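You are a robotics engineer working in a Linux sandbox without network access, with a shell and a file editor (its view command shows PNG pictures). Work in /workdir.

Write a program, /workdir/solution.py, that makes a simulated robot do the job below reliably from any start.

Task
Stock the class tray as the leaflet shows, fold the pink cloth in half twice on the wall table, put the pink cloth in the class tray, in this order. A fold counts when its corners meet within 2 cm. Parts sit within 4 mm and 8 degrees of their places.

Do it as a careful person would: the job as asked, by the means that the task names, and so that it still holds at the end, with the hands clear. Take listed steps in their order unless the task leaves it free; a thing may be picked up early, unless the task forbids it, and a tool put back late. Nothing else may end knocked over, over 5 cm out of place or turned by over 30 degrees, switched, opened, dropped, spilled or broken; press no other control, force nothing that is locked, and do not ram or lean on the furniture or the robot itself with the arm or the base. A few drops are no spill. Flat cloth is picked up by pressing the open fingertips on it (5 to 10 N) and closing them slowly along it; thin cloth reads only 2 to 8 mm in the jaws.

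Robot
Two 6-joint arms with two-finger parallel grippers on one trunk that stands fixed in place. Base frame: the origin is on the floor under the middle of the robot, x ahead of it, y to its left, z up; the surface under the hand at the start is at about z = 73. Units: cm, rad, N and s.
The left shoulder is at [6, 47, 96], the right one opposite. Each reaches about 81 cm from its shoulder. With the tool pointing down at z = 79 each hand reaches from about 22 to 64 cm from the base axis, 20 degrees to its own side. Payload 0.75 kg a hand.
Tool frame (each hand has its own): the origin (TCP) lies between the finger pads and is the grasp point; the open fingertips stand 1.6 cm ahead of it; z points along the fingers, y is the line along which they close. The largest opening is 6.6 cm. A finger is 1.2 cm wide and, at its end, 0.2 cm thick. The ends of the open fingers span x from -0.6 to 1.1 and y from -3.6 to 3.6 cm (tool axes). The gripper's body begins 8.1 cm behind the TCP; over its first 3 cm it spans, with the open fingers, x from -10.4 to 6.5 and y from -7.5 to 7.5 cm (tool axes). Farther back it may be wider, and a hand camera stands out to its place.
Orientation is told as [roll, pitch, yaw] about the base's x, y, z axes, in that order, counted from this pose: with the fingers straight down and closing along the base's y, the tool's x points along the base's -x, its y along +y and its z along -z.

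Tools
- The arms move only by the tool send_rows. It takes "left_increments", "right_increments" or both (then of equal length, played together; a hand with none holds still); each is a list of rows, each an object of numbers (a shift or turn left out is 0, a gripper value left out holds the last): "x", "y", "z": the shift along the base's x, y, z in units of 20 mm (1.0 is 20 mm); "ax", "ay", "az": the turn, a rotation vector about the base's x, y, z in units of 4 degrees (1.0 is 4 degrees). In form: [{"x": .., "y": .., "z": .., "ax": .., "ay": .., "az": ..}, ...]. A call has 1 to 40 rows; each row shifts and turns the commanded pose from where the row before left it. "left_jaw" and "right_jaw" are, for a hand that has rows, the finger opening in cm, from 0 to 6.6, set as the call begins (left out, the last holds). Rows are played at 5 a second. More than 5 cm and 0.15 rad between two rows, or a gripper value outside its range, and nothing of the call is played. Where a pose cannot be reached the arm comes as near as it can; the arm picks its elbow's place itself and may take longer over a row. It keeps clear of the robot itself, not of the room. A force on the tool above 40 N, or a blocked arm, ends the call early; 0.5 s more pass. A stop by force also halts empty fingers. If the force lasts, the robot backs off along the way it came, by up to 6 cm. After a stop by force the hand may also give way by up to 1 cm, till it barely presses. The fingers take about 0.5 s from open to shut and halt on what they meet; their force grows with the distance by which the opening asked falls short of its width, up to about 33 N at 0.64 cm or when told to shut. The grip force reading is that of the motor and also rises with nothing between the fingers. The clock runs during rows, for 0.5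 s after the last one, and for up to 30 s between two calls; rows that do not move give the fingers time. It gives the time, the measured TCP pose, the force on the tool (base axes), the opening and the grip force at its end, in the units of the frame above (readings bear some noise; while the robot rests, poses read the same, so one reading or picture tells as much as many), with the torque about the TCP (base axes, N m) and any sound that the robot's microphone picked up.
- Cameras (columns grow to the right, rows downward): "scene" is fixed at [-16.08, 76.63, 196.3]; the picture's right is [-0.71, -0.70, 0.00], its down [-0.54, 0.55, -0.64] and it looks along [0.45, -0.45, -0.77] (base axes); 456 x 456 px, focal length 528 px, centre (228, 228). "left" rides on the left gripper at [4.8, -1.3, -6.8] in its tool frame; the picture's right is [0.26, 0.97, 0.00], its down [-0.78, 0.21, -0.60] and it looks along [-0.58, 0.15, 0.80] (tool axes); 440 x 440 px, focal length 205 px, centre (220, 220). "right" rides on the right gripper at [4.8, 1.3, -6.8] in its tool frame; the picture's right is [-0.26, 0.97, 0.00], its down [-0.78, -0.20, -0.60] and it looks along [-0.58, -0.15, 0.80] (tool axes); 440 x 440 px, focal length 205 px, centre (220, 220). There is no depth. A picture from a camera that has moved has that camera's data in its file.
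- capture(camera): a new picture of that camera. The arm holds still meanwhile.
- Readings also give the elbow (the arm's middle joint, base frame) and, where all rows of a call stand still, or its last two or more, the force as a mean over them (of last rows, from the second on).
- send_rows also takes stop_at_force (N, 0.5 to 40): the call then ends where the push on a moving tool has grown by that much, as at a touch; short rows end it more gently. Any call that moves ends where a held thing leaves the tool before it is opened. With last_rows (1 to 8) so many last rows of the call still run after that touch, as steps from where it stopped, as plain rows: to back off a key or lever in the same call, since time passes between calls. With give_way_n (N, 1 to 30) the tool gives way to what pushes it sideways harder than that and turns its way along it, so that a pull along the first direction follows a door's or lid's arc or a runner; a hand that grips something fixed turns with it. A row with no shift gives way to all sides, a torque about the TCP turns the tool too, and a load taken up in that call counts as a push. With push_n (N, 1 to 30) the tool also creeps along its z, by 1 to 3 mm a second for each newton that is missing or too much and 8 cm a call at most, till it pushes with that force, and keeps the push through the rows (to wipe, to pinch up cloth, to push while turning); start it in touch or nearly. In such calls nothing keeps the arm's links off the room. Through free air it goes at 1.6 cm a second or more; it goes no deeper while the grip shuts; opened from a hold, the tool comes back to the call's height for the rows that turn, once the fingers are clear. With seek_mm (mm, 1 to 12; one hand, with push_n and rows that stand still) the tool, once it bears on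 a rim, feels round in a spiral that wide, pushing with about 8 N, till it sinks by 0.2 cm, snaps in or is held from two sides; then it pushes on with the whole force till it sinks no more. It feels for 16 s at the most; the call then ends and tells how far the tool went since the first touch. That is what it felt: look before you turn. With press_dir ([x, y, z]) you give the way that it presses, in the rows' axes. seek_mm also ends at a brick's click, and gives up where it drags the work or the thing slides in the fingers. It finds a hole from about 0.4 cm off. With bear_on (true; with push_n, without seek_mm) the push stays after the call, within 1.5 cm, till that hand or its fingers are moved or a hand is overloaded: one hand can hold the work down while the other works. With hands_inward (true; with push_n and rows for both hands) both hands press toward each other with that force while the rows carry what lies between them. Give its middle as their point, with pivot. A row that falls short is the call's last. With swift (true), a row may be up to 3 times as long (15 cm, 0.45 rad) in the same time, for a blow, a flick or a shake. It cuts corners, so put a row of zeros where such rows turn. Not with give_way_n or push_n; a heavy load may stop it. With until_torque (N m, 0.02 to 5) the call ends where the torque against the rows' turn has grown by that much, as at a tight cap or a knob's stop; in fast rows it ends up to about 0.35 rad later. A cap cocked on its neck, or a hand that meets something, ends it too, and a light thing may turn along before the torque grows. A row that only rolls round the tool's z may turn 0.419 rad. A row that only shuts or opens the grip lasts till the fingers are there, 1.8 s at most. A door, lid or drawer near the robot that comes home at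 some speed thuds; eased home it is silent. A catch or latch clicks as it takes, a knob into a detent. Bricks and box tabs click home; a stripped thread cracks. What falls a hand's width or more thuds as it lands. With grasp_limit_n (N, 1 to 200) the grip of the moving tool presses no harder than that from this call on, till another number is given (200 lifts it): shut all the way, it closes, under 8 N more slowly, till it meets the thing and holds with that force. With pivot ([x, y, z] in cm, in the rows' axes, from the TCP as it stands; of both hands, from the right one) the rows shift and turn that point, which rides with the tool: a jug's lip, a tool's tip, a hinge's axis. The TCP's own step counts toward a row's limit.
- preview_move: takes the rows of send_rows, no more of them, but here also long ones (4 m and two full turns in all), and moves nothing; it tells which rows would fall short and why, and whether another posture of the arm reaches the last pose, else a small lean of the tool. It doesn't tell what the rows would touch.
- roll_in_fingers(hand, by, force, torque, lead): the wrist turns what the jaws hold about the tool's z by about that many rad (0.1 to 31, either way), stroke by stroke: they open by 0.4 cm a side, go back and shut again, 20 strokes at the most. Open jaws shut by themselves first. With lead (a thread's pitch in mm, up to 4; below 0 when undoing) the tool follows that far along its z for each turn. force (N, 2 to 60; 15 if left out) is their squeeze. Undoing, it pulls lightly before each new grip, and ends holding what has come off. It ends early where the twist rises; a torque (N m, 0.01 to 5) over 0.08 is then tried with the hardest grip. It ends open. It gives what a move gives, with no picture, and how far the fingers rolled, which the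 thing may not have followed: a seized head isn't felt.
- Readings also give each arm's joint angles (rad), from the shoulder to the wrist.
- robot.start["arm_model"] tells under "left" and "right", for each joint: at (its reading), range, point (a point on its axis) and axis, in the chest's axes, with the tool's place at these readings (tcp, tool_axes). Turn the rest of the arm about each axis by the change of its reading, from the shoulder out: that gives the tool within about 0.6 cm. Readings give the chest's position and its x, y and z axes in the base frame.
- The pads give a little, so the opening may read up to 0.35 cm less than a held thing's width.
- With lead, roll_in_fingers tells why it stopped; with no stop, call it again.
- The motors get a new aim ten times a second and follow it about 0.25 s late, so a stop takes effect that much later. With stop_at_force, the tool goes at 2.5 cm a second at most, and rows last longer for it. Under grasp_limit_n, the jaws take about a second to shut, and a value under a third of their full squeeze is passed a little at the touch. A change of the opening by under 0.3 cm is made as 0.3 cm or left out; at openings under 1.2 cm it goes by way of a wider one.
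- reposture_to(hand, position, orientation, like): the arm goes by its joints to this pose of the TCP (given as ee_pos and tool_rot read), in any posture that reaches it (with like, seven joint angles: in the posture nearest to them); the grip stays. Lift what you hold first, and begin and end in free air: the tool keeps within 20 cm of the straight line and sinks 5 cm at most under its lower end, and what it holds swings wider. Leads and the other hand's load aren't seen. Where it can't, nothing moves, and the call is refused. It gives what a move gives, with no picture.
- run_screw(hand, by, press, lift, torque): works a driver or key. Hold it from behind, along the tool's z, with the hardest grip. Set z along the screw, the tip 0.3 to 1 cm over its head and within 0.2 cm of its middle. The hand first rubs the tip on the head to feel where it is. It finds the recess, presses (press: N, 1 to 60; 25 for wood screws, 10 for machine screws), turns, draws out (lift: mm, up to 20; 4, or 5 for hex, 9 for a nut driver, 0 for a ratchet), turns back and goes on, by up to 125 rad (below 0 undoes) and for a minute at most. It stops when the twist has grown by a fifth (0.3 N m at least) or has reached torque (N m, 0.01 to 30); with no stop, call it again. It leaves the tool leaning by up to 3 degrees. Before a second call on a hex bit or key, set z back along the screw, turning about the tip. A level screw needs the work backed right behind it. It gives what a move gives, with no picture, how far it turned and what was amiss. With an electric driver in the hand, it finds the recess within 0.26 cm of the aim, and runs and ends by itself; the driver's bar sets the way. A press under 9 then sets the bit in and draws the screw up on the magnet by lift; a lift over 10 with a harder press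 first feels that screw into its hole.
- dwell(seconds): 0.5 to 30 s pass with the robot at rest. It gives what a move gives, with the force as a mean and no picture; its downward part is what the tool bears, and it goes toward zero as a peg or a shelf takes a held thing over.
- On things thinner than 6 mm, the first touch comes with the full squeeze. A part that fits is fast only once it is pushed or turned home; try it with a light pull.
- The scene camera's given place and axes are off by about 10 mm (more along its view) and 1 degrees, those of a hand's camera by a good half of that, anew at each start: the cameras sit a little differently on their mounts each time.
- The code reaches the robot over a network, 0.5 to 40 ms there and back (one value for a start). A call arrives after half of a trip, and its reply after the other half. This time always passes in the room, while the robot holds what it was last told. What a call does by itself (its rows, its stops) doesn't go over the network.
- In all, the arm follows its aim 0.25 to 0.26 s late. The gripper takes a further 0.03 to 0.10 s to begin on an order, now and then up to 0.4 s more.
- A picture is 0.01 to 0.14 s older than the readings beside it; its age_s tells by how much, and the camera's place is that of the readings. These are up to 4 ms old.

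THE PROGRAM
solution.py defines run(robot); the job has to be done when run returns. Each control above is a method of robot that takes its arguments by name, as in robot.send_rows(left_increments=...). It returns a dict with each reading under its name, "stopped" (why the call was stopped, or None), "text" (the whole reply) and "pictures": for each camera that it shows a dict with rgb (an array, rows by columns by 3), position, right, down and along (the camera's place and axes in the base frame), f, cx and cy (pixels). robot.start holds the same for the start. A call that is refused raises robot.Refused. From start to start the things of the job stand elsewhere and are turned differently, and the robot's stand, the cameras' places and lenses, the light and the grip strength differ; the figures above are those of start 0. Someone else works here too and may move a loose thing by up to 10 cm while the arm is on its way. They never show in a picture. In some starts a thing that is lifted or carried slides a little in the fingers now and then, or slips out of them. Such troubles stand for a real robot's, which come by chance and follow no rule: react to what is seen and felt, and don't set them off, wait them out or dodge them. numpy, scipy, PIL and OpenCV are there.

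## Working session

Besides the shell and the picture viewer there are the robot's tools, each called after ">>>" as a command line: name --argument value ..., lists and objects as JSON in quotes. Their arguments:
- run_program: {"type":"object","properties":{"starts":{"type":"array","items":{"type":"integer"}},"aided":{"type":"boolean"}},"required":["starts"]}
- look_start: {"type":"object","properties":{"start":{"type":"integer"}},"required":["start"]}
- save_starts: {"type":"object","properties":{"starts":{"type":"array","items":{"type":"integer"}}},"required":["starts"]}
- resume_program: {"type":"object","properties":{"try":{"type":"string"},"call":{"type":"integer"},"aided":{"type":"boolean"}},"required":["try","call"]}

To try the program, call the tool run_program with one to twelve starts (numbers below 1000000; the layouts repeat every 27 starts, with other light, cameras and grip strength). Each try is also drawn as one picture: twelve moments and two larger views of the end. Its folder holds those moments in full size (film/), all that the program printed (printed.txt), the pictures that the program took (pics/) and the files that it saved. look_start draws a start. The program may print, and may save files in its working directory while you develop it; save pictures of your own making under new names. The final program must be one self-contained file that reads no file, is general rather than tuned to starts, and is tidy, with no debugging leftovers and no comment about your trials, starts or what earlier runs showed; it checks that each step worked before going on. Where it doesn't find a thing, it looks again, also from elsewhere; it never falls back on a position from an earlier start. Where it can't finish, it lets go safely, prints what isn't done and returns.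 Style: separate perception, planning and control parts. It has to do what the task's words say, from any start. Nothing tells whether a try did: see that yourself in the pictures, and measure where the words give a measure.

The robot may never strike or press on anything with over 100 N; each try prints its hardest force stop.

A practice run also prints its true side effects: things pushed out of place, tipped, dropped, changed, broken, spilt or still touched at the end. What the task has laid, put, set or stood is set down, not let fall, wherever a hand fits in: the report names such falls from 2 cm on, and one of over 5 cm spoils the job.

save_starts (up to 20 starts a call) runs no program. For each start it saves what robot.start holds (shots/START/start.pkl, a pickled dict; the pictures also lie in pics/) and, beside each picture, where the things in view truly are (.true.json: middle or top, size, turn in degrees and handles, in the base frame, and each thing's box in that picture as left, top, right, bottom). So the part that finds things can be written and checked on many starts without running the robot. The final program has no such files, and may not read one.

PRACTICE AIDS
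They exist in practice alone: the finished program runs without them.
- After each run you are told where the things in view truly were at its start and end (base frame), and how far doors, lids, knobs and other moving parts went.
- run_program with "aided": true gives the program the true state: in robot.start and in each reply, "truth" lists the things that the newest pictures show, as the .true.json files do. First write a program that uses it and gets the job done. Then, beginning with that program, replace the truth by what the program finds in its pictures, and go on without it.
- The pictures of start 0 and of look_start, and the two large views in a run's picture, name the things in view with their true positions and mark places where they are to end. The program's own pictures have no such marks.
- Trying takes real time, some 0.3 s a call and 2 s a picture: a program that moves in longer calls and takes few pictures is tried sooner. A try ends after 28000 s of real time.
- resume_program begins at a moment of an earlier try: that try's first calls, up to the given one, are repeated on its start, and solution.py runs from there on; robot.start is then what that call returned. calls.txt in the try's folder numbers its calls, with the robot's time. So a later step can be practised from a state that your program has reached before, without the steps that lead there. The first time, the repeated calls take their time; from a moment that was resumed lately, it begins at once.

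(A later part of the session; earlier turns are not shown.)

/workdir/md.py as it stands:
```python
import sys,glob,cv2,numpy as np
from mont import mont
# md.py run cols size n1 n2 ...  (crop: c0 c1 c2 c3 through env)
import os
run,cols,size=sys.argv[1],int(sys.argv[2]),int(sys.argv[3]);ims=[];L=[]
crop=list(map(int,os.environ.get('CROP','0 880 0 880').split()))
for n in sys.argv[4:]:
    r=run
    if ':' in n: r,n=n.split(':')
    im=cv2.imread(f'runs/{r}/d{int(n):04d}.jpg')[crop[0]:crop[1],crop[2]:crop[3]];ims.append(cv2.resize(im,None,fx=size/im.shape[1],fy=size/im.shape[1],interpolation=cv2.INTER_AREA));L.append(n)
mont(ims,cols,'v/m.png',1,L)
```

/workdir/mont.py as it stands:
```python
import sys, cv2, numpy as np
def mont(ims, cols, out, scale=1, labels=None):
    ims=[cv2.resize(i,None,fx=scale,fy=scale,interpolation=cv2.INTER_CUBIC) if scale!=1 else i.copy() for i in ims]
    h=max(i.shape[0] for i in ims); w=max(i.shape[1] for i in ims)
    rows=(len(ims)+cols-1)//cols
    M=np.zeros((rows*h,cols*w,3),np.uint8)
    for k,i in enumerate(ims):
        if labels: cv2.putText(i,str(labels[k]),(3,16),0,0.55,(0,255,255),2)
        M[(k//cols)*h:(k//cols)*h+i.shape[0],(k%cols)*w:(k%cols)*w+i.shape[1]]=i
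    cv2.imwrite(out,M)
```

>>> run_program --starts '[331,334,337,340,344,345,347,349,333,329,326,343]' --aided true

```text
start 331: the program ran to its end; ended at 349 s after 242 calls; force stops 0; side effects: none; picture: runs/083_start331/film.png
truly, at the start (base frame, cm): class tray middle [54.5, -26.7, 76.4], turned -91.0 degrees; ribbon spool middle [42.5, 40.8, 74.5], turned -166.0 degrees; ribbon spool middle [68.8, 44.5, 73.9], turned -164.0 degrees; ribbon spool middle [32.8, 49.5, 74.5], turned 48.0 degrees; ribbon spool middle [31.1, 57.0, 73.9], turned -33.0 degrees; ribbon spool middle [52.8, 47.0, 74.5], turned -5.0 degrees; stamen tube middle [53.0, 30.0, 76.4], turned -48.0 degrees; stamen tube middle [38.2, 56.5, 76.4], turned -63.0 degrees; stamen tube middle [51.9, 41.3, 77.0], turned -133.0 degrees; stamen tube middle [69.1, 54.1, 76.4], turned -60.0 degrees; tint pot middle [43.9, 56.0, 75.1], turned -10.0 degrees; tint pot middle [46.6, 31.4, 74.3], turned 5.0 degrees; pink cloth middle [42.4, 10.4, 73.1], its own corners [[28.1, 26.6, 73.1], [28.8, -6.6, 73.1], [56.5, -5.4, 73.1], [56.0, 26.7, 73.1]], 98% lying open; wall table top [51.1, 10.0, 73.0], turned -90.0 degrees; class tray top [48.8, -26.6, 73.5], turned -91.0 degrees; parts board middle [47.2, 44.5, 74.1], turned -90.0 degrees
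truly, at the end (base frame, cm): class tray middle [54.5, -26.7, 76.4], turned -91.0 degrees; ribbon spool middle [42.5, 40.8, 74.5], turned -166.0 degrees; ribbon spool middle [68.8, 44.5, 73.9], turned -164.0 degrees; ribbon spool middle [32.8, 49.5, 74.5], turned 48.0 degrees; ribbon spool middle [31.1, 57.0, 73.9], turned -33.0 degrees; ribbon spool middle [52.8, 47.0, 74.5], turned -5.0 degrees; stamen tube middle [53.0, 30.0, 76.4], turned -48.0 degrees; stamen tube middle [38.2, 56.5, 76.4], turned -63.0 degrees; stamen tube middle [51.9, 41.3, 77.0], turned -133.0 degrees; stamen tube middle [69.1, 54.1, 76.4], turned -60.0 degrees; tint pot middle [43.9, 56.0, 75.1], turned -10.0 degrees; tint pot middle [46.6, 31.4, 74.3], turned 5.0 degrees; pink cloth middle [47.8, -27.4, 73.8], its own corners [[52.7, -19.5, 73.8], [53.9, -17.9, 73.9], [54.0, -18.3, 73.6], [52.6, -20.0, 73.9]], 27% lying open; wall table top [51.1, 10.0, 73.0], turned -90.0 degrees; class tray top [48.8, -26.6, 73.5], turned -91.0 degrees; parts board middle [47.2, 44.5, 74.1], turned -90.0 degrees

start 334: the program ran to its end; ended at 316 s after 214 calls; force stops 0; side effects: none; picture: runs/083_start334/film.png
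truly, at the start (base frame, cm): class tray middle [57.0, -39.4, 76.4], turned -90.0 degrees; ribbon spool middle [35.7, 25.1, 74.3], turned 1.0 degrees; ribbon spool middle [47.2, 17.1, 73.9], turned -57.0 degrees; ribbon spool middle [34.9, 35.7, 74.2], turned -27.0 degrees; ribbon spool middle [56.9, 21.9, 74.5], turned 44.0 degrees; ribbon spool middle [59.4, 30.6, 74.5], turned 50.0 degrees; stamen tube middle [71.1, 26.8, 73.8], turned 89.0 degrees; stamen tube middle [64.2, 14.1, 76.4], turned -87.0 degrees; stamen tube middle [37.3, 41.8, 76.4], turned 129.0 degrees; stamen tube middle [75.1, 33.4, 76.4], turned -65.0 degrees; tint pot middle [41.9, 33.0, 75.7], turned -7.0 degrees; tint pot middle [50.6, 31.7, 75.7], turned -15.0 degrees; pink cloth middle [50.6, -5.6, 73.1], its own corners [[38.4, 12.2, 73.1], [35.0, -20.8, 73.1], [62.6, -23.0, 73.1], [66.1, 8.9, 73.1]], 99% lying open; wall table top [56.0, -5.0, 73.0], turned -90.0 degrees; class tray top [51.3, -39.4, 73.5], turned -90.0 degrees
truly, at the end (base frame, cm): class tray middle [57.0, -39.4, 76.4], turned -90.0 degrees; ribbon spool middle [35.7, 25.1, 74.3], turned 1.0 degrees; ribbon spool middle [47.2, 17.1, 73.9], turned -57.0 degrees; ribbon spool middle [34.9, 35.7, 74.2], turned -27.0 degrees; stamen tube middle [65.7, 11.9, 73.9], turned -165.0 degrees; stamen tube middle [37.3, 41.8, 76.4], turned 129.0 degrees; stamen tube middle [75.1, 33.4, 76.4], turned -65.0 degrees; tint pot middle [41.9, 33.0, 75.7], turned -7.0 degrees; pink cloth middle [49.7, -39.1, 73.8], its own corners [[54.5, -31.0, 73.8], [55.0, -29.3, 73.8], [54.7, -29.6, 73.6], [55.0, -31.6, 73.9]], 27% lying open; wall table top [56.0, -5.0, 73.0], turned -90.0 degrees; class tray top [51.3, -39.4, 73.5],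 turned -90.0 degrees; parts board middle [52.2, 29.5, 74.1], turned -90.0 degrees; leaflet middle [73.7, -4.9, 87.7], turned -90.0 degrees

start 337: the program ran to its end; ended at 356 s after 240 calls; force stops 0; side effects: none; picture: runs/083_start337/film.png
truly, at the start (base frame, cm): class tray middle [49.8, -35.0, 76.4], turned -93.0 degrees; ribbon spool middle [53.2, 26.9, 74.5], turned -4.0 degrees; ribbon spool middle [38.9, 22.3, 73.9], turned 3.0 degrees; ribbon spool middle [31.1, 46.6, 73.9], turned 155.0 degrees; ribbon spool middle [31.3, 27.0, 74.4], turned 111.0 degrees; ribbon spool middle [33.9, 35.4, 74.5], turned -179.0 degrees; stamen tube middle [39.1, 35.0, 77.0], turned 158.0 degrees; stamen tube middle [41.8, 42.7, 77.0], turned -175.0 degrees; stamen tube middle [48.2, 41.3, 77.0], turned -66.0 degrees; stamen tube middle [67.5, 32.1, 76.4], turned -87.0 degrees; tint pot middle [69.3, 43.5, 75.1], turned -131.0 degrees; tint pot middle [65.2, 28.9, 74.3], turned 94.0 degrees; pink cloth middle [42.9, -2.8, 73.1], its own corners [[29.1, 13.8, 73.1], [28.8, -19.4, 73.1], [56.5, -19.0, 73.1], [56.9, 13.1, 73.1]], 100% lying open; wall table top [51.0, 0.0, 73.0], turned -90.0 degrees; class tray top [44.1, -34.7, 73.5], turned -93.0 degrees; parts board middle [47.2, 34.5, 74.1], turned -90.0 degrees
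truly, at the end (base frame, cm): class tray middle [49.8, -35.0, 76.4], turned -93.0 degrees; ribbon spool middle [53.3, 27.0, 74.5], turned -6.0 degrees; ribbon spool middle [38.9, 22.3, 73.9], turned 3.0 degrees; ribbon spool middle [31.1, 46.6, 73.9], turned 155.0 degrees; ribbon spool middle [31.3, 27.0, 74.4], turned 111.0 degrees; ribbon spool middle [33.9, 35.4, 74.5], turned -179.0 degrees; stamen tube middle [39.1, 35.0, 77.0], turned 158.0 degrees; stamen tube middle [41.8, 42.7, 77.0], turned -175.0 degrees; stamen tube middle [48.2, 41.3, 77.0], turned -66.0 degrees; stamen tube middle [67.5, 32.1, 76.4], turned -87.0 degrees; tint pot middle [69.3, 43.5, 75.1], turned -131.0 degrees; tint pot middle [65.2, 28.9, 74.3], turned 94.0 degrees; pink cloth middle [42.8, -34.9, 73.8], its own corners [[47.8, -25.9, 73.8], [48.6, -26.5, 73.6], [48.7, -26.9, 73.6], [48.2, -26.1, 73.9]], 26% lying open; wall table top [51.0, 0.0, 73.0], turned -90.0 degrees; class tray top [44.1, -34.7, 73.5], turned -93.0 degrees; parts board middle [47.2, 34.5, 74.1], turned -90.0 degrees

start 340: the program ran to its end; ended at 307 s after 202 calls; force stops 0; side effects: none; picture: runs/083_start340/film.png
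truly, at the start (base frame, cm): class tray middle [54.7, -30.2, 76.4], turned -84.0 degrees; ribbon spool middle [47.4, 28.6, 74.3], turned 96.0 degrees; ribbon spool middle [46.2, 50.7, 74.2], turned 176.0 degrees; ribbon spool middle [49.9, 43.1, 74.5], turned -139.0 degrees; ribbon spool middle [72.7, 38.6, 73.9], turned 131.0 degrees; ribbon spool middle [39.8, 32.8, 74.5], turned 40.0 degrees; stamen tube middle [54.1, 26.9, 76.4], turned 55.0 degrees; stamen tube middle [71.2, 45.3, 73.8], turned 74.0 degrees; stamen tube middle [39.4, 26.8, 76.4], turned 87.0 degrees; stamen tube middle [38.4, 52.4, 76.4], turned -7.0 degrees; tint pot middle [52.9, 54.2, 75.1], turned 42.0 degrees; tint pot middle [39.6, 43.6, 75.7], turned 103.0 degrees; pink cloth middle [50.7, 6.5, 73.1], its own corners [[36.8, 23.0, 73.1], [36.7, -10.2, 73.1], [64.4, -9.6, 73.1], [64.6, 22.5, 73.1]], 98% lying open; wall table top [56.1, 5.0, 73.0], turned -90.0 degrees; class tray top [49.0, -30.7, 73.5], turned -84.0 degrees; parts board middle [52.2, 39.5, 74.1], turned -90.0 degrees
truly, at the end (base frame, cm): class tray middle [54.7, -30.2, 76.4], turned -84.0 degrees; ribbon spool middle [48.1, 29.4, 74.4], turned 96.0 degrees; ribbon spool middle [46.2, 50.7, 74.2], turned 176.0 degrees; ribbon spool middle [49.9, 43.1, 74.5], turned -139.0 degrees; ribbon spool middle [72.7, 38.6, 73.9], turned 131.0 degrees; ribbon spool middle [39.8, 32.8, 74.5], turned 40.0 degrees; stamen tube middle [51.1, 30.1, 74.4], turned 11.0 degrees; stamen tube middle [71.2, 45.3, 73.8], turned 74.0 degrees; stamen tube middle [38.7, 24.1, 73.9], turned 161.0 degrees; stamen tube middle [38.4, 52.4, 76.4], turned -7.0 degrees; tint pot middle [52.9, 54.2, 75.1], turned 42.0 degrees; tint pot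 middle [39.6, 43.6, 75.7], turned 103.0 degrees; pink cloth middle [48.0, -31.4, 73.8], its own corners [[53.4, -21.8, 73.7], [52.7, -22.8, 73.6], [53.0, -23.2, 73.6], [53.1, -22.3, 73.8]], 27% lying open; wall table top [56.1, 5.0, 73.0], turned -90.0 degrees; class tray top [49.0, -30.7, 73.5], turned -84.0 degrees; parts board middle [52.2, 39.5, 74.1], turned -90.0 degrees

start 344: the program ran to its end; ended at 209 s after 151 calls; force stops 0; side effects: class cloth is still touched; picture: runs/083_start344/film.png
truly, at the start (base frame, cm): class tray middle [53.2, -34.8, 76.4], turned -93.0 degrees; ribbon spool middle [34.8, 26.1, 74.2], turned 153.0 degrees; ribbon spool middle [48.9, 35.2, 74.5], turned 79.0 degrees; ribbon spool middle [39.2, 42.6, 74.5], turned 102.0 degrees; ribbon spool middle [73.6, 44.1, 73.9], turned 168.0 degrees; ribbon spool middle [47.8, 23.9, 74.3], turned -23.0 degrees; stamen tube middle [72.7, 36.9, 76.4], turned -61.0 degrees; stamen tube middle [71.1, 33.3, 73.8], turned -91.0 degrees; stamen tube middle [73.7, 26.7, 76.4], turned -142.0 degrees; stamen tube middle [55.3, 46.6, 76.4], turned 119.0 degrees; tint pot middle [47.0, 47.8, 75.1], turned -88.0 degrees; tint pot middle [62.1, 46.7, 74.3], turned -178.0 degrees; pink cloth middle [48.7, -1.6, 73.1], its own corners [[37.5, 16.9, 73.1], [32.3, -15.9, 73.1], [59.7, -19.7, 73.1], [64.9, 12.0, 73.1]], 99% lying open; wall table top [56.0, 0.0, 73.0], turned -90.0 degrees; class tray top [47.5, -34.5, 73.5], turned -93.0 degrees; leaflet middle [72.3, 1.6, 87.7], turned -89.0 degrees
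truly, at the end (base frame, cm): class tray middle [53.2, -34.8, 76.4], turned -93.0 degrees; ribbon spool middle [34.8, 26.1, 74.2], turned 153.0 degrees; ribbon spool middle [48.9, 35.2, 74.5], turned 79.0 degrees; ribbon spool middle [39.2, 42.6, 74.5], turned 102.0 degrees; ribbon spool middle [73.6, 44.1, 73.9], turned 168.0 degrees; ribbon spool middle [47.8, 23.9, 74.3], turned -23.0 degrees; stamen tube middle [72.7, 36.9, 76.4], turned -61.0 degrees; stamen tube middle [71.1, 33.3, 73.8], turned -91.0 degrees; stamen tube middle [73.7, 26.7, 76.4], turned -142.0 degrees; stamen tube middle [55.3, 46.6, 76.4], turned 119.0 degrees; tint pot middle [47.0, 47.8, 75.1], turned -88.0 degrees; tint pot middle [62.1, 46.7, 74.3], turned -178.0 degrees; pink cloth middle [47.1, 7.6, 73.1], its own corners [[64.6, 12.0, 73.1], [31.2, 15.7, 73.3], [31.3, 15.2, 73.0], [64.3, 12.3, 73.1]], 51% lying open; wall table top [56.0, 0.0, 73.0], turned -90.0 degrees; class tray top [47.5, -34.5, 73.5], turned -93.0 degrees; parts board middle [52.2, 34.5, 74.1], turned -90.0 degrees

start 345: the program ran to its end; ended at 318 s after 214 calls; force stops 0; side effects: class tube0 on the floor; picture: runs/083_start345/film.png
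truly, at the start (base frame, cm): class tray middle [46.9, -35.1, 76.4], turned -93.0 degrees; ribbon spool middle [43.5, 44.2, 74.5], turned -116.0 degrees; ribbon spool middle [33.1, 39.2, 74.5], turned -145.0 degrees; ribbon spool middle [42.4, 27.8, 74.5], turned 129.0 degrees; ribbon spool middle [30.4, 47.1, 73.9], turned 1.0 degrees; ribbon spool middle [52.9, 35.0, 74.5], turned 77.0 degrees; stamen tube middle [32.2, 28.6, 77.0], turned 81.0 degrees; stamen tube middle [70.7, 38.6, 76.4], turned -105.0 degrees; stamen tube middle [67.0, 29.3, 76.4], turned 47.0 degrees; stamen tube middle [53.0, 40.2, 77.0], turned 66.0 degrees; tint pot middle [68.0, 34.2, 75.1], turned 178.0 degrees; tint pot middle [53.1, 46.5, 75.1], turned 90.0 degrees; pink cloth middle [44.2, 4.1, 73.1], its own corners [[28.7, 19.2, 73.1], [32.0, -13.9, 73.1], [59.5, -10.6, 73.1], [56.4, 21.4, 73.1]], 99% lying open; wall table top [51.0, 0.0, 73.0], turned -90.0 degrees; class tray top [41.1, -34.8, 73.5], turned -93.0 degrees; parts board middle [47.2, 34.5, 74.1], turned -90.0 degrees
truly, at the end (base frame, cm): class tray middle [46.9, -35.1, 76.4], turned -93.0 degrees; ribbon spool middle [43.5, 45.4, 74.5], turned -119.0 degrees; ribbon spool middle [32.8, 40.9, 74.5], turned -148.0 degrees; ribbon spool middle [41.5, 29.0, 74.5], turned 126.0 degrees; ribbon spool middle [30.2, 47.5, 73.9], turned 5.0 degrees; ribbon spool middle [52.4, 35.6, 74.5], turned 74.0 degrees; stamen tube middle [70.7, 38.6, 76.4], turned -105.0 degrees; stamen tube middle [67.0, 29.3, 76.4], turned 47.0 degrees; stamen tube middle [52.8, 40.8, 77.0], turned 63.0 degrees; tint pot middle [68.0, 34.2, 75.1], turned 178.0 degrees; tint pot middle [53.1, 46.5, 75.1], turned 90.0 degrees; pink cloth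 middle [39.7, -34.7, 73.8], its own corners [[45.1, -25.5, 73.8], [45.4, -26.2, 73.6], [45.3, -26.6, 73.6], [45.4, -26.2, 73.8]], 26% lying open; wall table top [51.0, 0.0, 73.0], turned -90.0 degrees; class tray top [41.1, -34.8, 73.5], turned -93.0 degrees; parts board middle [46.6, 35.5, 74.1], turned -93.0 degrees

start 347: the program ran to its end; ended at 348 s after 244 calls; force stops 2, the hardest at 40 N; side effects: none; picture: runs/083_start347/film.png
truly, at the start (base frame, cm): class tray middle [55.7, -20.7, 76.4], turned -91.0 degrees; ribbon spool middle [69.5, 57.5, 74.3], turned 159.0 degrees; ribbon spool middle [49.0, 54.2, 74.5], turned 179.0 degrees; ribbon spool middle [42.8, 47.9, 74.5], turned 98.0 degrees; ribbon spool middle [74.3, 46.4, 73.9], turned -63.0 degrees; ribbon spool middle [35.3, 39.9, 74.2], turned -149.0 degrees; stamen tube middle [62.2, 34.5, 76.4], turned 38.0 degrees; stamen tube middle [55.9, 35.7, 76.4], turned -157.0 degrees; stamen tube middle [50.5, 36.3, 76.4], turned -178.0 degrees; stamen tube middle [57.6, 48.9, 77.0], turned 56.0 degrees; tint pot middle [38.9, 63.0, 75.1], turned -72.0 degrees; tint pot middle [43.8, 35.3, 75.1], turned -28.0 degrees; pink cloth middle [51.1, 11.5, 73.1], its own corners [[37.4, 28.2, 73.1], [36.9, -5.0, 73.1], [64.6, -4.8, 73.1], [65.2, 27.3, 73.1]], 100% lying open; wall table top [56.0, 15.0, 73.0], turned -90.0 degrees; class tray top [49.9, -20.5, 73.5], turned -91.0 degrees; parts board middle [52.9, 49.6, 74.1], turned -91.0 degrees
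truly, at the end (base frame, cm): class tray middle [55.7, -20.7, 76.4], turned -91.0 degrees; ribbon spool middle [69.5, 57.5, 74.3], turned 159.0 degrees; ribbon spool middle [49.0, 54.2, 74.5], turned 179.0 degrees; ribbon spool middle [42.8, 47.9, 74.5], turned 98.0 degrees; ribbon spool middle [74.3, 46.4, 73.9], turned -63.0 degrees; ribbon spool middle [35.3, 39.9, 74.2], turned -149.0 degrees; stamen tube middle [62.2, 34.5, 76.4], turned 38.0 degrees; stamen tube middle [55.9, 35.7, 76.4], turned -157.0 degrees; stamen tube middle [50.5, 36.3, 76.4], turned -178.0 degrees; stamen tube middle [57.6, 48.9, 77.0], turned 56.0 degrees; tint pot middle [38.9, 63.0, 75.1], turned -72.0 degrees; tint pot middle [43.8, 35.3, 75.1], turned -28.0 degrees; pink cloth middle [50.6, 12.1, 73.5], its own corners [[58.3, 18.2, 73.1], [57.1, 17.6, 74.8], [57.8, 16.6, 74.2], [58.0, 18.4, 73.1]], 24% lying open; wall table top [56.0, 15.0, 73.0], turned -90.0 degrees; class tray top [49.9, -20.5, 73.5], turned -91.0 degrees; parts board middle [52.9, 49.6, 74.1], turned -91.0 degrees

start 349: the program ran to its end; ended at 375 s after 247 calls; force stops 2, the hardest at 40 N; side effects: none; picture: runs/083_start349/film.png
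truly, at the start (base frame, cm): class tray middle [55.2, -39.7, 76.4], turned 82.0 degrees; ribbon spool middle [52.3, 19.5, 74.4], turned 72.0 degrees; ribbon spool middle [34.2, 30.0, 74.5], turned -138.0 degrees; ribbon spool middle [69.3, 24.6, 73.9], turned -137.0 degrees; ribbon spool middle [54.1, 29.6, 74.5], turned -49.0 degrees; ribbon spool middle [36.1, 37.9, 74.5], turned 73.0 degrees; stamen tube middle [43.1, 31.1, 77.0], turned 43.0 degrees; stamen tube middle [64.7, 42.3, 76.4], turned 96.0 degrees; stamen tube middle [71.6, 30.6, 76.4], turned -115.0 degrees; stamen tube middle [52.7, 38.8, 77.0], turned 120.0 degrees; tint pot middle [69.7, 37.6, 75.1], turned 103.0 degrees; tint pot middle [46.1, 36.6, 75.7], turned -96.0 degrees; pink cloth middle [45.7, -3.5, 73.1], its own corners [[31.8, 13.0, 73.1], [31.7, -20.2, 73.1], [59.4, -19.6, 73.1], [59.6, 12.5, 73.1]], 98% lying open; wall table top [51.0, -5.0, 73.0], turned -90.0 degrees; class tray top [60.9, -40.5, 73.5], turned 82.0 degrees; parts board middle [47.2, 29.5, 74.1], turned -90.0 degrees
truly, at the end (base frame, cm): class tray middle [55.2, -39.7, 76.4], turned 82.0 degrees; ribbon spool middle [52.3, 19.7, 74.4], turned 72.0 degrees; ribbon spool middle [34.2, 30.0, 74.5], turned -138.0 degrees; ribbon spool middle [69.3, 24.6, 73.9], turned -137.0 degrees; ribbon spool middle [54.1, 29.6, 74.5], turned -49.0 degrees; ribbon spool middle [36.1, 37.9, 74.5], turned 73.0 degrees; stamen tube middle [43.1, 31.1, 77.0], turned 43.0 degrees; stamen tube middle [64.7, 42.3, 76.4], turned 96.0 degrees; stamen tube middle [71.6, 30.6, 76.4], turned -115.0 degrees; stamen tube middle [52.7, 38.8, 77.0], turned 120.0 degrees; tint pot middle [69.7, 37.6, 75.1], turned 103.0 degrees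; tint pot middle [46.1, 36.6, 75.7], turned -96.0 degrees; pink cloth middle [48.1, 11.0, 73.3], its own corners [[57.7, 15.7, 73.1], [56.8, 16.5, 73.1], [54.8, 13.7, 75.6], [57.2, 15.5, 73.1]], 26% lying open; wall table top [51.0, -5.0, 73.0], turned -90.0 degrees; class tray top [60.9, -40.5, 73.5], turned 82.0 degrees; parts board middle [47.2, 29.5, 74.1], turned -90.0 degrees

start 333: the program ran to its end; ended at 318 s after 218 calls; force stops 0; side effects: none; picture: runs/083_start333/film.png
truly, at the start (base frame, cm): class tray middle [55.5, -29.2, 76.4], turned -89.0 degrees; ribbon spool middle [43.2, 26.3, 73.9], turned 86.0 degrees; ribbon spool middle [48.1, 45.2, 74.5], turned -62.0 degrees; ribbon spool middle [38.8, 32.4, 74.5], turned 3.0 degrees; ribbon spool middle [58.2, 37.9, 74.5], turned -66.0 degrees; ribbon spool middle [57.0, 47.8, 74.5], turned -164.0 degrees; stamen tube middle [77.0, 37.8, 76.4], turned -11.0 degrees; stamen tube middle [65.8, 31.2, 77.0], turned 8.0 degrees; stamen tube middle [37.0, 51.1, 76.4], turned 142.0 degrees; stamen tube middle [72.3, 34.2, 76.4], turned 17.0 degrees; tint pot middle [61.3, 30.8, 75.7], turned -177.0 degrees; tint pot middle [70.4, 52.3, 75.1], turned -5.0 degrees; pink cloth middle [46.6, 1.2, 73.1], its own corners [[32.8, 17.8, 73.1], [32.5, -15.4, 73.1], [60.2, -15.0, 73.1], [60.6, 17.1, 73.1]], 99% lying open; wall table top [56.0, 5.0, 73.0], turned -90.0 degrees; class tray top [49.8, -29.3, 73.5], turned -89.0 degrees
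truly, at the end (base frame, cm): class tray middle [55.5, -29.2, 76.4], turned -89.0 degrees; ribbon spool middle [48.1, 45.2, 74.5], turned -62.0 degrees; ribbon spool middle [38.8, 32.4, 74.5], turned 3.0 degrees; ribbon spool middle [58.2, 37.9, 74.5], turned -66.0 degrees; ribbon spool middle [57.0, 47.8, 74.5], turned -164.0 degrees; stamen tube middle [77.0, 37.8, 76.4], turned -11.0 degrees; stamen tube middle [65.8, 31.2, 77.0], turned 8.0 degrees; stamen tube middle [37.0, 51.1, 76.4], turned 142.0 degrees; stamen tube middle [72.3, 34.2, 76.4], turned 17.0 degrees; tint pot middle [61.3, 30.8, 75.7], turned -177.0 degrees; tint pot middle [70.4, 52.3, 75.1], turned -5.0 degrees; pink cloth middle [49.2, -29.6, 73.7], its own corners [[55.1, -21.2, 73.7], [55.2, -21.2, 73.6], [55.1, -21.6, 73.6], [55.1, -21.5, 73.9]], 26% lying open; wall table top [56.0, 5.0, 73.0], turned -90.0 degrees; class tray top [49.8, -29.3, 73.5], turned -89.0 degrees; parts board middle [52.2, 39.5, 74.1], turned -90.0 degrees; leaflet middle [73.2, 7.2, 87.7], turned -89.0 degrees

start 329: the program ran to its end; ended at 351 s after 240 calls; force stops 1, the hardest at 40 N; side effects: none; picture: runs/083_start329/film.png
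truly, at the start (base frame, cm): class tray middle [58.0, -25.3, 76.4], turned -87.0 degrees; ribbon spool middle [48.1, 50.5, 74.5], turned 157.0 degrees; ribbon spool middle [74.6, 40.5, 73.9], turned -40.0 degrees; ribbon spool middle [45.7, 31.8, 73.9], turned 47.0 degrees; ribbon spool middle [59.6, 52.3, 74.5], turned -175.0 degrees; ribbon spool middle [69.0, 53.4, 74.3], turned 155.0 degrees; stamen tube middle [54.6, 30.7, 76.4], turned 79.0 degrees; stamen tube middle [53.0, 41.4, 77.0], turned -12.0 degrees; stamen tube middle [42.0, 58.5, 73.8], turned 0.0 degrees; stamen tube middle [54.5, 48.4, 77.0], turned 117.0 degrees; tint pot middle [57.1, 42.2, 75.7], turned -116.0 degrees; tint pot middle [47.6, 57.7, 75.1], turned 47.0 degrees; pink cloth middle [46.7, 11.4, 73.1], its own corners [[32.8, 27.9, 73.1], [32.8, -5.3, 73.1], [60.4, -4.7, 73.1], [60.6, 27.4, 73.1]], 98% lying open; wall table top [56.1, 10.0, 73.0], turned -90.0 degrees; class tray top [52.3, -25.6, 73.5], turned -87.0 degrees; leaflet middle [73.5, 11.5, 87.7], turned -90.0 degrees
truly, at the end (base frame, cm): class tray middle [58.0, -25.3, 76.4], turned -87.0 degrees; ribbon spool middle [48.1, 50.5, 74.5], turned 157.0 degrees; ribbon spool middle [74.6, 40.5, 73.9], turned -40.0 degrees; ribbon spool middle [45.7, 31.8, 73.9], turned 47.0 degrees; ribbon spool middle [59.6, 52.3, 74.5], turned -175.0 degrees; ribbon spool middle [69.0, 53.4, 74.3], turned 155.0 degrees; stamen tube middle [54.6, 30.7, 76.4], turned 79.0 degrees; stamen tube middle [53.0, 41.4, 77.0], turned -12.0 degrees; stamen tube middle [42.0, 58.5, 73.8], turned 0.0 degrees; stamen tube middle [54.5, 48.4, 77.0], turned 117.0 degrees; tint pot middle [57.1, 42.2, 75.7], turned -116.0 degrees; tint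 pot middle [47.6, 57.7, 75.1], turned 47.0 degrees; pink cloth middle [49.2, 12.5, 73.3], its own corners [[57.7, 18.8, 73.1], [56.9, 19.0, 73.3], [57.0, 18.4, 73.4], [57.6, 18.1, 73.1]], 26% lying open; wall table top [56.1, 10.0, 73.0], turned -90.0 degrees; class tray top [52.3, -25.6, 73.5], turned -87.0 degrees; parts board middle [52.2, 44.5, 74.1], turned -90.0 degrees

start 326: the program ran to its end; ended at 321 s after 218 calls; force stops 0; side effects: none; picture: runs/083_start326/film.png
truly, at the start (base frame, cm): class tray middle [57.0, -24.6, 76.4], turned -87.0 degrees; ribbon spool middle [52.1, 56.9, 73.9], turned 166.0 degrees; ribbon spool middle [74.0, 44.2, 73.9], turned -91.0 degrees; ribbon spool middle [38.1, 32.3, 73.9], turned -172.0 degrees; ribbon spool middle [50.8, 49.8, 74.5], turned 129.0 degrees; ribbon spool middle [72.7, 52.5, 73.9], turned -101.0 degrees; stamen tube middle [74.0, 36.9, 76.4], turned 88.0 degrees; stamen tube middle [34.1, 54.3, 76.4], turned -94.0 degrees; stamen tube middle [52.4, 30.9, 76.4], turned -92.0 degrees; stamen tube middle [66.8, 39.8, 77.0], turned 174.0 degrees; tint pot middle [63.2, 31.4, 75.1], turned 22.0 degrees; tint pot middle [40.2, 46.0, 75.7], turned -87.0 degrees; pink cloth middle [48.8, 8.4, 73.1], its own corners [[35.8, 25.7, 73.1], [33.9, -7.5, 73.1], [61.6, -8.4, 73.1], [63.6, 23.6, 73.1]], 100% lying open; wall table top [56.0, 10.0, 73.0], turned -90.0 degrees; class tray top [51.2, -24.9, 73.5], turned -87.0 degrees
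truly, at the end (base frame, cm): class tray middle [57.0, -24.6, 76.4], turned -87.0 degrees; ribbon spool middle [52.1, 56.9, 73.9], turned 166.0 degrees; ribbon spool middle [74.0, 44.2, 73.9], turned -91.0 degrees; ribbon spool middle [38.1, 32.3, 73.9], turned -172.0 degrees; ribbon spool middle [50.8, 49.8, 74.5], turned 129.0 degrees; ribbon spool middle [72.7, 52.5, 73.9], turned -101.0 degrees; stamen tube middle [74.0, 36.9, 76.4], turned 88.0 degrees; stamen tube middle [34.1, 54.3, 76.4], turned -94.0 degrees; stamen tube middle [52.4, 30.9, 76.4], turned -92.0 degrees; stamen tube middle [66.8, 39.8, 77.0], turned 174.0 degrees; tint pot middle [63.2, 31.4, 75.1], turned 22.0 degrees; tint pot middle [40.2, 46.0, 75.7], turned -87.0 degrees; pink cloth middle [49.8, -23.4, 73.7], its own corners [[54.4, -14.1, 73.8], [54.6, -14.1, 73.7], [54.4, -14.4, 73.6], [54.8, -14.5, 73.8]], 26% lying open; wall table top [56.0, 10.0, 73.0], turned -90.0 degrees; class tray top [51.2, -24.9, 73.5], turned -87.0 degrees; parts board middle [52.2, 44.5, 74.1], turned -90.0 degrees

start 343: the program ran to its end; ended at 362 s after 247 calls; force stops 1, the hardest at 40 N; side effects: none; picture: runs/083_start343/film.png
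truly, at the start (base frame, cm): class tray middle [53.5, -26.7, 76.4], turned -89.0 degrees; ribbon spool middle [43.3, 56.9, 73.9], turned -143.0 degrees; ribbon spool middle [39.1, 48.6, 74.5], turned 5.0 degrees; ribbon spool middle [36.9, 35.7, 74.5], turned -62.0 degrees; ribbon spool middle [62.5, 54.7, 74.4], turned -120.0 degrees; ribbon spool middle [54.5, 44.5, 74.5], turned 94.0 degrees; stamen tube middle [71.1, 38.6, 76.4], turned -110.0 degrees; stamen tube middle [71.6, 34.7, 76.4], turned -82.0 degrees; stamen tube middle [30.2, 48.2, 76.4], turned -140.0 degrees; stamen tube middle [47.4, 29.4, 76.4], turned 180.0 degrees; tint pot middle [54.3, 38.4, 75.7], turned 18.0 degrees; tint pot middle [71.4, 45.0, 75.1], turned 107.0 degrees; pink cloth middle [42.0, 11.3, 73.1], its own corners [[28.6, 28.3, 73.1], [27.5, -4.9, 73.1], [55.2, -5.3, 73.1], [56.4, 26.8, 73.1]], 99% lying open; wall table top [51.1, 10.0, 73.0], turned -90.0 degrees; class tray top [47.8, -26.8, 73.5], turned -89.0 degrees; leaflet middle [68.7, 7.7, 87.7], turned -91.0 degrees
truly, at the end (base frame, cm): class tray middle [53.5, -26.7, 76.4], turned -89.0 degrees; ribbon spool middle [43.3, 56.9, 73.9], turned -143.0 degrees; ribbon spool middle [39.1, 48.6, 74.5], turned 5.0 degrees; ribbon spool middle [36.9, 35.7, 74.5], turned -62.0 degrees; ribbon spool middle [62.5, 54.7, 74.4], turned -120.0 degrees; ribbon spool middle [54.5, 44.5, 74.5], turned 94.0 degrees; stamen tube middle [71.1, 38.6, 76.4], turned -110.0 degrees; stamen tube middle [71.6, 34.7, 76.4], turned -82.0 degrees; stamen tube middle [30.2, 48.2, 76.4], turned -140.0 degrees; stamen tube middle [46.9, 33.4, 74.2], turned -176.0 degrees; tint pot middle [54.3, 38.4, 75.7], turned 18.0 degrees;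 tint pot middle [71.4, 45.0, 75.1], turned 107.0 degrees; pink cloth middle [50.2, 11.0, 73.3], its own corners [[59.7, 15.7, 73.2], [58.8, 16.2, 73.2], [58.8, 15.6, 73.4], [59.3, 15.6, 73.1]], 26% lying open; wall table top [51.1, 10.0, 73.0], turned -90.0 degrees; class tray top [47.8, -26.8, 73.5], turned -89.0 degrees; parts board middle [47.2, 44.5, 74.1], turned -90.0 degrees
```

```bash
cd /workdir; python t47.py 083; for f in runs/083_start*/out.txt; do echo $f $(grep -E "  clear|  low|  len|TROUBLE|STOP" $f | cut -c1-40 | sed -E 's/  clear ([0-9]+) .*/T\1/; s/  low ([-0-9.]+).*/\1/' | head -5); done
```

```text
083_326  1 hang [ 12.3  12.6  12.5  11.7] strip [-0.4  0.3] x [ 0.2  0.9  0.6] y [-0.3 -0.3 -0.7] 0.9 tray [ 0.4  0.4  0.1] [-0.4 -0.2 -0.4] 0.6 0.23
083_329  1 hang [ 12.1  12.2  12.4  11.9] strip [ 0.7  0.2] x [ 0.1 -0.7 -0.6] y [ 0.7  0.9  0.3] 1.1  the folded cloth could not be picked up
083_331  1 hang [ 12.6  12.6  12.4  12.4] strip [ 0.1  1.0] x [ 0.8  0.3  1.6] y [ 0.2  0.9 -0.1] 1.6 tray [ 0.5  2.1  1.7] [ 0.1  1.3  1.4] 2.5 0.33
083_333  1 hang [ 12.4  12.5  12.4  12.2] strip [-0.4  1.6] x [ 0.7  0.5  0.9] y [-0.5  0.5 -0.4] 1.0 tray [ 0.3  0.3 -0.1] [ 0.0  0.1  0.0] 0.4 0.25
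083_334  1 hang [ 12.2  12.4  12.5  11.6] strip [-0.2  1.5] x [ 0.4  0.8  1.1] y [-0.3  0.3 -1.4] 1.8 tray [ 0.6  2.3  2.0] [-0.5  0.0 -0.3] 2.3 0.35
083_337  1 hang [ 12.3  12.6  12.5  12.4] strip [-0.1  1.0] x [ 0.1 -0.7 -0.9] y [-0.1  0.6 -0.3] 1.1 tray [ 0.2 -0.4 -0.8] [-0.4  0.4  0.5] 1.3 0.40
083_340  1 hang [ 12.1  12.1  12.5  12.5] strip [ 0.2  0.1] x [ 0.8 -0.7 -0.3] y [ 0.4 -0.3 -0.6] 1.7 tray [ 0.5 -0.5 -0.9] [ 0.3 -0.4 -0.1] 1.5 0.24
083_343  1 hang [ 12.4  12.5  12.4  11.7] strip [ 0.1  0.2] x [ 0.4 -0.6 -0.6] y [ 0.2  0.6 -0.1] 1.1  the folded cloth could not be picked up
083_344  1 hang [ 12.6  12.7  12.8  12.4] ror: cannot convert float NaN to integer
083_345  1 hang [ 12.3  12.4  12.7  12.0] strip [-0.3  0.3] x [ 0.9 -0.6  0.2] y [-0.4  0.7 -0.3] 1.9 tray [ 0.7  0.0 -0.4] [-0.3  0.0 -0.1] 1.1 0.38
083_347  1 hang [ 12.5  12.6  12.7  12.5] strip [-0.2  0.5] x [ 0.3 -0.8 -0.1] y [-0.1 -0.9 -2.0] 2.0  the folded cloth could not be picked up
083_349  1 hang [ 12.2  12.6  12.5  11.4] strip [ 0.8  0.6] x [ 0.5 -0.5 -2.3] y [ 0.2  1.0 -1.9] 3.5  the folded cloth could not be picked up
runs/083_start326/out.txt T61 0.19 len [17.37 17.41 17.08 16.59] len [16.39 16.42 16.11 16.05]
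runs/083_start329/out.txt T61 -0.13 TROUBLE scoop T61 -0.14
runs/083_start331/out.txt T58 0.01 TROUBLE scoop T61 0.03
runs/083_start333/out.txt T58 0.12 len [15.58 15.72 15.32 15.19] len [15.55 15.6 15.19 15.27]
runs/083_start334/out.txt T61 0.05 len [14.92 16.77 15.98 14.51] len [14.42 16.18 15.84 14.16]
runs/083_start337/out.txt T61 0.39 TROUBLE scoop T61 0.39
runs/083_start340/out.txt T61 0.01 len [15.74 14.68 14.18 14.95] len [15.67 14.54 14.23 15.1 ]
runs/083_start343/out.txt T61 0.10 TROUBLE scoop T61 0.10
runs/083_start344/out.txt
runs/083_start345/out.txt T58 0.16 len [16.08 15.45 15.07 15.55] len [16.17 15.71 15.3 15.78]
runs/083_start347/out.txt T61 0.12 TROUBLE scoop T61 0.16
runs/083_start349/out.txt T61 -0.13 TROUBLE scoop T61 -0.13
```

```bash
cd /workdir && for s in 329 343 349 347 331; do echo == $s; sed -n '/DONE fold/,$p' runs/083_start$s/out.txt | grep -E "  low|  under|^P [0-9]+ (under|spine)|STOP" | cut -c1-150 | head -9; done; tail -12 runs/083_start344/out.txt | cut -c1-200
```

```text
== 329
  low -0.13 [ -4.8 -14.4  11. ]
  under [-0.5   0.31  0.07] [-10.9 -15.1  11.7]
P 184 under 14.9 6.2 -0.0 | 14.1 6.5 0.2 | 14.3 5.8 0.3 | 14.8 5.5 -0.0 spread 1.2 6.55 tip [0.12 0.63 2.82]
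P 191 spine 16.3 6.6 -0.0 | 15.5 6.8 0.2 | 15.6 6.1 0.3 | 16.2 5.9 -0.0 spread 1.2 0.00 tip [ 0.01 -0.18  1.37]
  low -0.14 [ -7.3 -17.3  12.9]
  under [-0.74  0.52  0.11] [ -9.1 -13.7  10.6]
P 204 under 14.7 6.3 -0.0 | 13.9 6.5 0.2 | 14.1 5.9 0.3 | 14.6 5.6 -0.0 spread 1.2 6.55 tip [-0.25  0.63  2.98]
P 211 spine 15.1 6.3 -0.0 | 14.3 6.5 0.2 | 14.4 5.9 0.3 | 15.0 5.6 -0.0 spread 1.2 0.00 tip [-0.93 -0.5   7.18]
  low -0.13 [ -6.3 -15.3   9.9]
== 343
  low 0.10 [ -5.2 -14.1  10.3]
  under [-0.51  0.4   0.04] [ -7.4 -14.8   7.7]
P 191 under 15.6 3.9 0.1 | 14.7 4.3 0.1 | 14.6 3.7 0.3 | 15.2 3.8 -0.0 spread 1.0 6.57 tip [0.12 0.72 3.03]
P 198 spine 16.8 4.1 0.1 | 15.9 4.5 0.1 | 15.9 3.9 0.3 | 16.5 3.9 -0.0 spread 1.0 0.00 tip [-0.09  0.26  2.22]
  low 0.10 [ -6.1 -15.2  11.6]
  under [-0.74  0.46  0.01] [ -7.6 -12.8   9. ]
P 211 under 15.5 3.2 0.1 | 14.6 3.7 0.1 | 14.6 3.1 0.3 | 15.1 3.1 -0.0 spread 1.0 6.55 tip [-0.14  0.74  3.03]
P 218 spine 17.0 3.3 0.1 | 16.1 3.8 0.1 | 16.1 3.2 0.3 | 16.6 3.2 -0.0 spread 1.0 0.00 tip [-0.68 -3.17  9.27]
  low 0.08 [ -4.9 -13.4   8.3]
== 349
  low -0.13 [ -3.7 -13.3   9.6]
  under [-0.44  0.29  0.04] [-10.5 -15.8  11.7]
P 191 under 16.6 3.5 -0.0 | 15.7 4.3 -0.0 | 13.7 1.6 2.5 | 16.0 3.3 -0.0 spread 4.3 6.55 tip [0.18 0.62 2.79]
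P 198 spine 17.9 3.5 -0.0 | 17.0 4.3 -0.0 | 15.0 1.5 2.5 | 17.4 3.3 -0.0 spread 4.3 0.00 tip [0.15 0.22 1.95]
  low -0.13 [ -5.  -14.3  10.6]
STOP 210 stopped in row 22 (right hand): the force on the tool passed its limit at 40 N (the readings are from after the stop); the commanded pose is 
  under [-1.85  2.37  5.04] [-0.7  1.4 -0.3]
P 211 under 15.1 3.0 -0.0 | 14.2 3.8 -0.0 | 12.2 1.0 2.5 | 14.6 2.8 -0.0 spread 4.3 6.60 tip [-2.98 -0.19  6.31]
P 218 spine 15.1 3.0 -0.0 | 14.2 3.8 -0.0 | 12.2 1.0 2.5 | 14.6 2.8 -0.0 spread 4.3 0.00 tip [-2.55 -0.95  8.84]
== 347
  low 0.12 [ -5.9 -17.2  13.7]
  under [-0.52  0.28  0.07] [ -7.  -12.3   8.3]
P 188 under 13.9 6.2 -0.0 | 12.8 5.5 1.7 | 13.4 4.3 1.1 | 13.6 6.3 -0.0 spread 2.3 6.58 tip [0.11 0.61 3.07]
P 195 spine 15.2 6.6 -0.0 | 14.1 5.8 1.7 | 14.8 4.7 1.1 | 14.9 6.7 -0.0 spread 2.3 0.00 tip [-0.11 -0.04  1.53]
  low 0.16 [ -4.3 -10.9   7.4]
  under [-0.39  0.21  0.04] [ -8.8 -14.9   8.8]
P 208 under 14.0 6.2 -0.0 | 12.8 5.5 1.7 | 13.4 4.4 1.1 | 13.7 6.4 -0.0 spread 2.3 6.58 tip [0.24 0.53 3.08]
P 215 spine 14.9 6.4 -0.0 | 13.7 5.7 1.7 | 14.4 4.6 1.1 | 14.6 6.6 -0.0 spread 2.3 0.00 tip [0.13 0.04 2.24]
STOP 216 stopped in row 9 (right hand): the force on the tool passed its limit at 40 N (the readings are from after the stop); the commanded pose is n
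== 331
  low 0.01 [ -4.3 -12.9  11.1]
  under [-0.66  0.47  0.02] [-10.  -13.8  11. ]
P 198 under 13.3 6.5 -0.0 | 12.8 7.3 0.4 | 14.1 6.2 0.6 | 12.5 6.4 -0.0 spread 1.7 6.54 tip [0.09 0.86 2.82]
P 205 spine 14.6 7.0 -0.0 | 14.1 7.7 0.4 | 15.5 6.7 0.6 | 13.9 6.8 -0.0 spread 1.7 0.00 tip [-0.09 -0.06  1.45]
  low 0.03 [ -4.7 -13.4  10.2]
  under [-0.44  0.28  0.03] [ -8.3 -13.7   8.9]
P 220 under 11.8 6.6 -0.0 | 11.3 7.3 0.4 | 12.7 6.3 0.6 | 11.1 6.4 -0.0 spread 1.7 6.58 tip [0.19 0.61 2.94]
P 227 spine 12.0 6.8 -0.0 | 11.6 7.4 0.3 | 13.0 6.4 0.6 | 11.3 6.6 -0.0 spread 1.8 0.33 tip [0.05 0.05 2.04]
  File "solution.py", line 2302, in take_open_corner
    self.station.go(arm, scoops[0][0][0], jaw=6.0)
    ~~~~~~~~~~~~~~~^^^^^^^^^^^^^^^^^^^^^^^^^^^^^^^
  File "solution.py", line 1771, in go
    route = plan_route(arm.kinematics, self.room, arm.pose, goal, load) if self.room else [goal]
            ~~~~~~~~~~^^^^^^^^^^^^^^^^^^^^^^^^^^^^^^^^^^^^^^^^^^^^^^^^^
  File "solution.py", line 1298, in plan_route
    count = max(2, ceil(abs(last - first).max() / 0.15))
                   ~~~~^^^^^^^^^^^^^^^^^^^^^^^^^^^^^^^^
ValueError: cannot convert float NaN to integer

end 151 209.10 319.23 6.19
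```

```bash
cd /workdir && python md.py 083_start329 4 400 184 191 083_start343:191 083_start343:198 083_start331:198 083_start331:205 083_start331:220 083_start331:227 083_start344:149 083_start344:151 083_start349:191 083_start347:188; grep -E "strip|missing" runs/083_start344/out.txt | cut -c1-200; for s in 333 334 340 345 326; do sed -n '/DONE fold/,$p' runs/083_start$s/out.txt | grep -E "  low|  under|^P [0-9]+ (under|spine)|STOP" | cut -c1-150 | head -4; done
```

```text
strip [33.7  4.  73. ] 3.19 37.5 16.9 73.1 | 32.3 -15.9 73.1 | 59.7 -19.7 73.1 | 64.9 12.0 73.1 spread 42.9
strip [35.54 -2.   73.  ] 6.88 38.6 13.3 73.1 | 39.1 -20.6 73.1 | 66.6 -19.1 73.1 | 66.2 13.5 73.1 spread 43.6
  151 strip [  nan   nan 63.32  0.06 64.34 13.54   nan   nan] T 64.6 12.0 73.1 | 31.2 15.7 73.3 | 31.3 15.2 73.0 | 64.3 12.3 73.1 spread 33.6
  missing nan
    self.take_open_corner(strip)
  low 0.12 [ -5.3 -14.5  10.6]
  under [-0.6   0.43  0.05] [ -7.7 -13.4   8.1]
P 196 under 13.7 5.3 0.1 | 13.6 6.3 -0.0 | 13.9 5.4 0.3 | 13.0 5.8 -0.0 spread 1.0 6.54 tip [0.16 0.83 2.97]
P 203 spine 13.9 5.4 0.1 | 13.8 6.3 -0.0 | 14.1 5.6 0.3 | 13.2 5.8 -0.0 spread 1.0 0.25 tip [-0.11 -0.26  1.16]
  low 0.05 [ -3.7 -13.2  10.8]
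  under [-0.46  0.37  0.06] [ -6.  -12.3   7.2]
P 192 under 13.9 1.5 -0.0 | 14.3 2.1 -0.0 | 14.7 0.4 1.1 | 13.5 1.8 -0.0 spread 2.1 6.55 tip [0.16 0.68 2.99]
P 199 spine 14.0 1.5 -0.0 | 14.8 1.9 -0.0 | 15.0 0.4 1.1 | 13.6 1.8 -0.0 spread 2.3 0.35 tip [-0.08 -0.07  1.45]
  low 0.01 [ -4.4 -14.   10. ]
  under [-0.38  0.41  0.06] [ -8.  -16.4   9.5]
P 180 under 13.1 7.7 -0.0 | 11.6 7.0 0.2 | 12.0 6.7 0.3 | 12.4 7.3 -0.0 spread 1.7 6.53 tip [0.25 0.73 2.96]
P 187 spine 13.1 7.7 0.1 | 11.7 7.0 0.2 | 12.1 6.8 0.2 | 12.4 7.3 -0.0 spread 1.6 0.24 tip [-0.05 -0.12  1.46]
  low 0.16 [ -6.3 -15.3  11. ]
  under [-0.94  0.55  0.07] [-13.9 -16.9  14.6]
P 192 under 14.1 4.0 -0.0 | 12.6 5.1 -0.0 | 13.4 4.1 0.6 | 13.2 4.4 -0.0 spread 1.9 6.57 tip [-0.18  0.95  3.02]
P 199 spine 14.4 4.0 -0.0 | 13.0 5.1 -0.0 | 13.7 4.1 0.3 | 13.5 4.3 -0.0 spread 1.8 0.38 tip [0.03 0.18 2.14]
  low 0.19 [ -7.1 -19.2  14.4]
  under [-0.63  0.38  0.08] [ -7.1 -14.2   7.5]
P 196 under 14.9 2.0 -0.0 | 15.6 2.0 0.1 | 15.4 1.6 0.2 | 14.7 2.4 -0.0 spread 1.1 6.55 tip [-0.01  0.71  3.16]
P 203 spine 16.2 2.0 -0.0 | 16.9 2.0 0.1 | 16.6 1.7 0.2 | 16.0 2.4 -0.0 spread 1.0 0.23 tip [ 0.06 -0.07  1.43][ WARN:0@0.053] global loadsave.cpp:275 findDecoder imread_('runs/083_start344/d0149.jpg'): can't open/read file: check file path/integrity
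Traceback (most recent call last):
  File "/workdir/md.py", line 10, in <module>
    im=cv2.imread(f'runs/{r}/d{int(n):04d}.jpg')[crop[0]:crop[1],crop[2]:crop[3]];ims.append(cv2.resize(im,None,fx=size/im.shape[1],fy=size/im.shape[1],interpolation=cv2.INTER_AREA));L.append(n)
       ~~~~~~~~~~~~~~~~~~~~~~~~~~~~~~~~~~~~~~~~~^^^^^^^^^^^^^^^^^^^^^^^^^^^^^^^^^
TypeError: 'NoneType' object is not subscriptable
```

View /workdir/v/m.png

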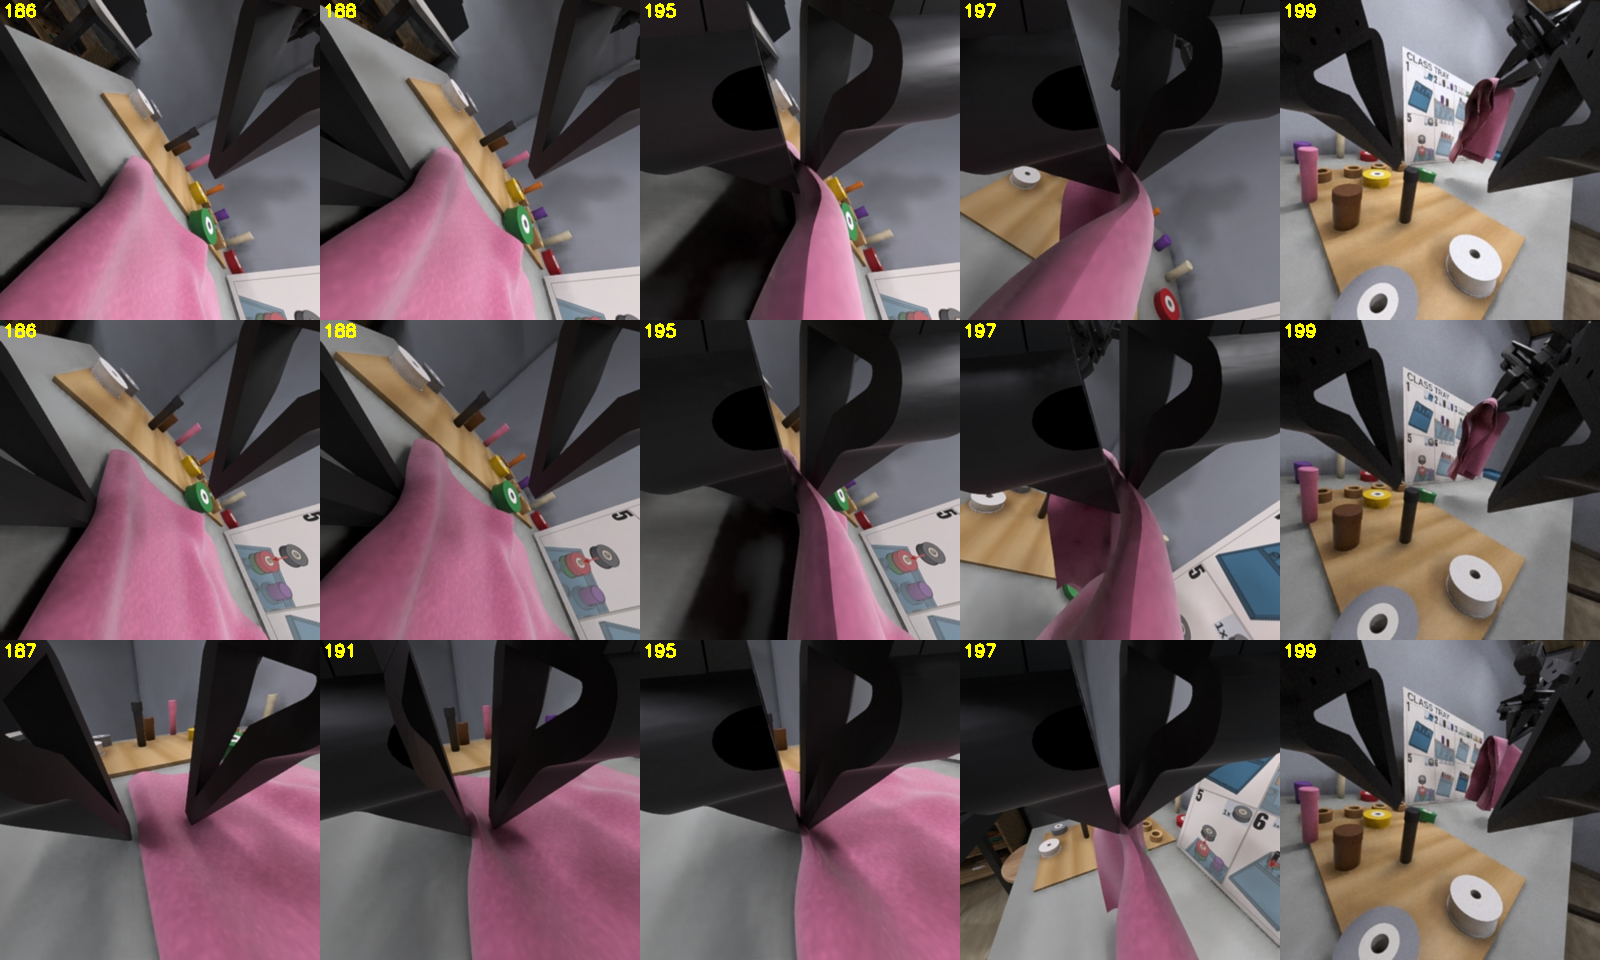

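```bash
cd /workdir && python md.py 083_start329 4 400 184 191 083_start343:191 083_start343:198 083_start331:198 083_start331:205 083_start331:220 083_start331:227 083_start344:151 083_start349:191 083_start347:188 083_start334:192
```

```text
(no output)
```

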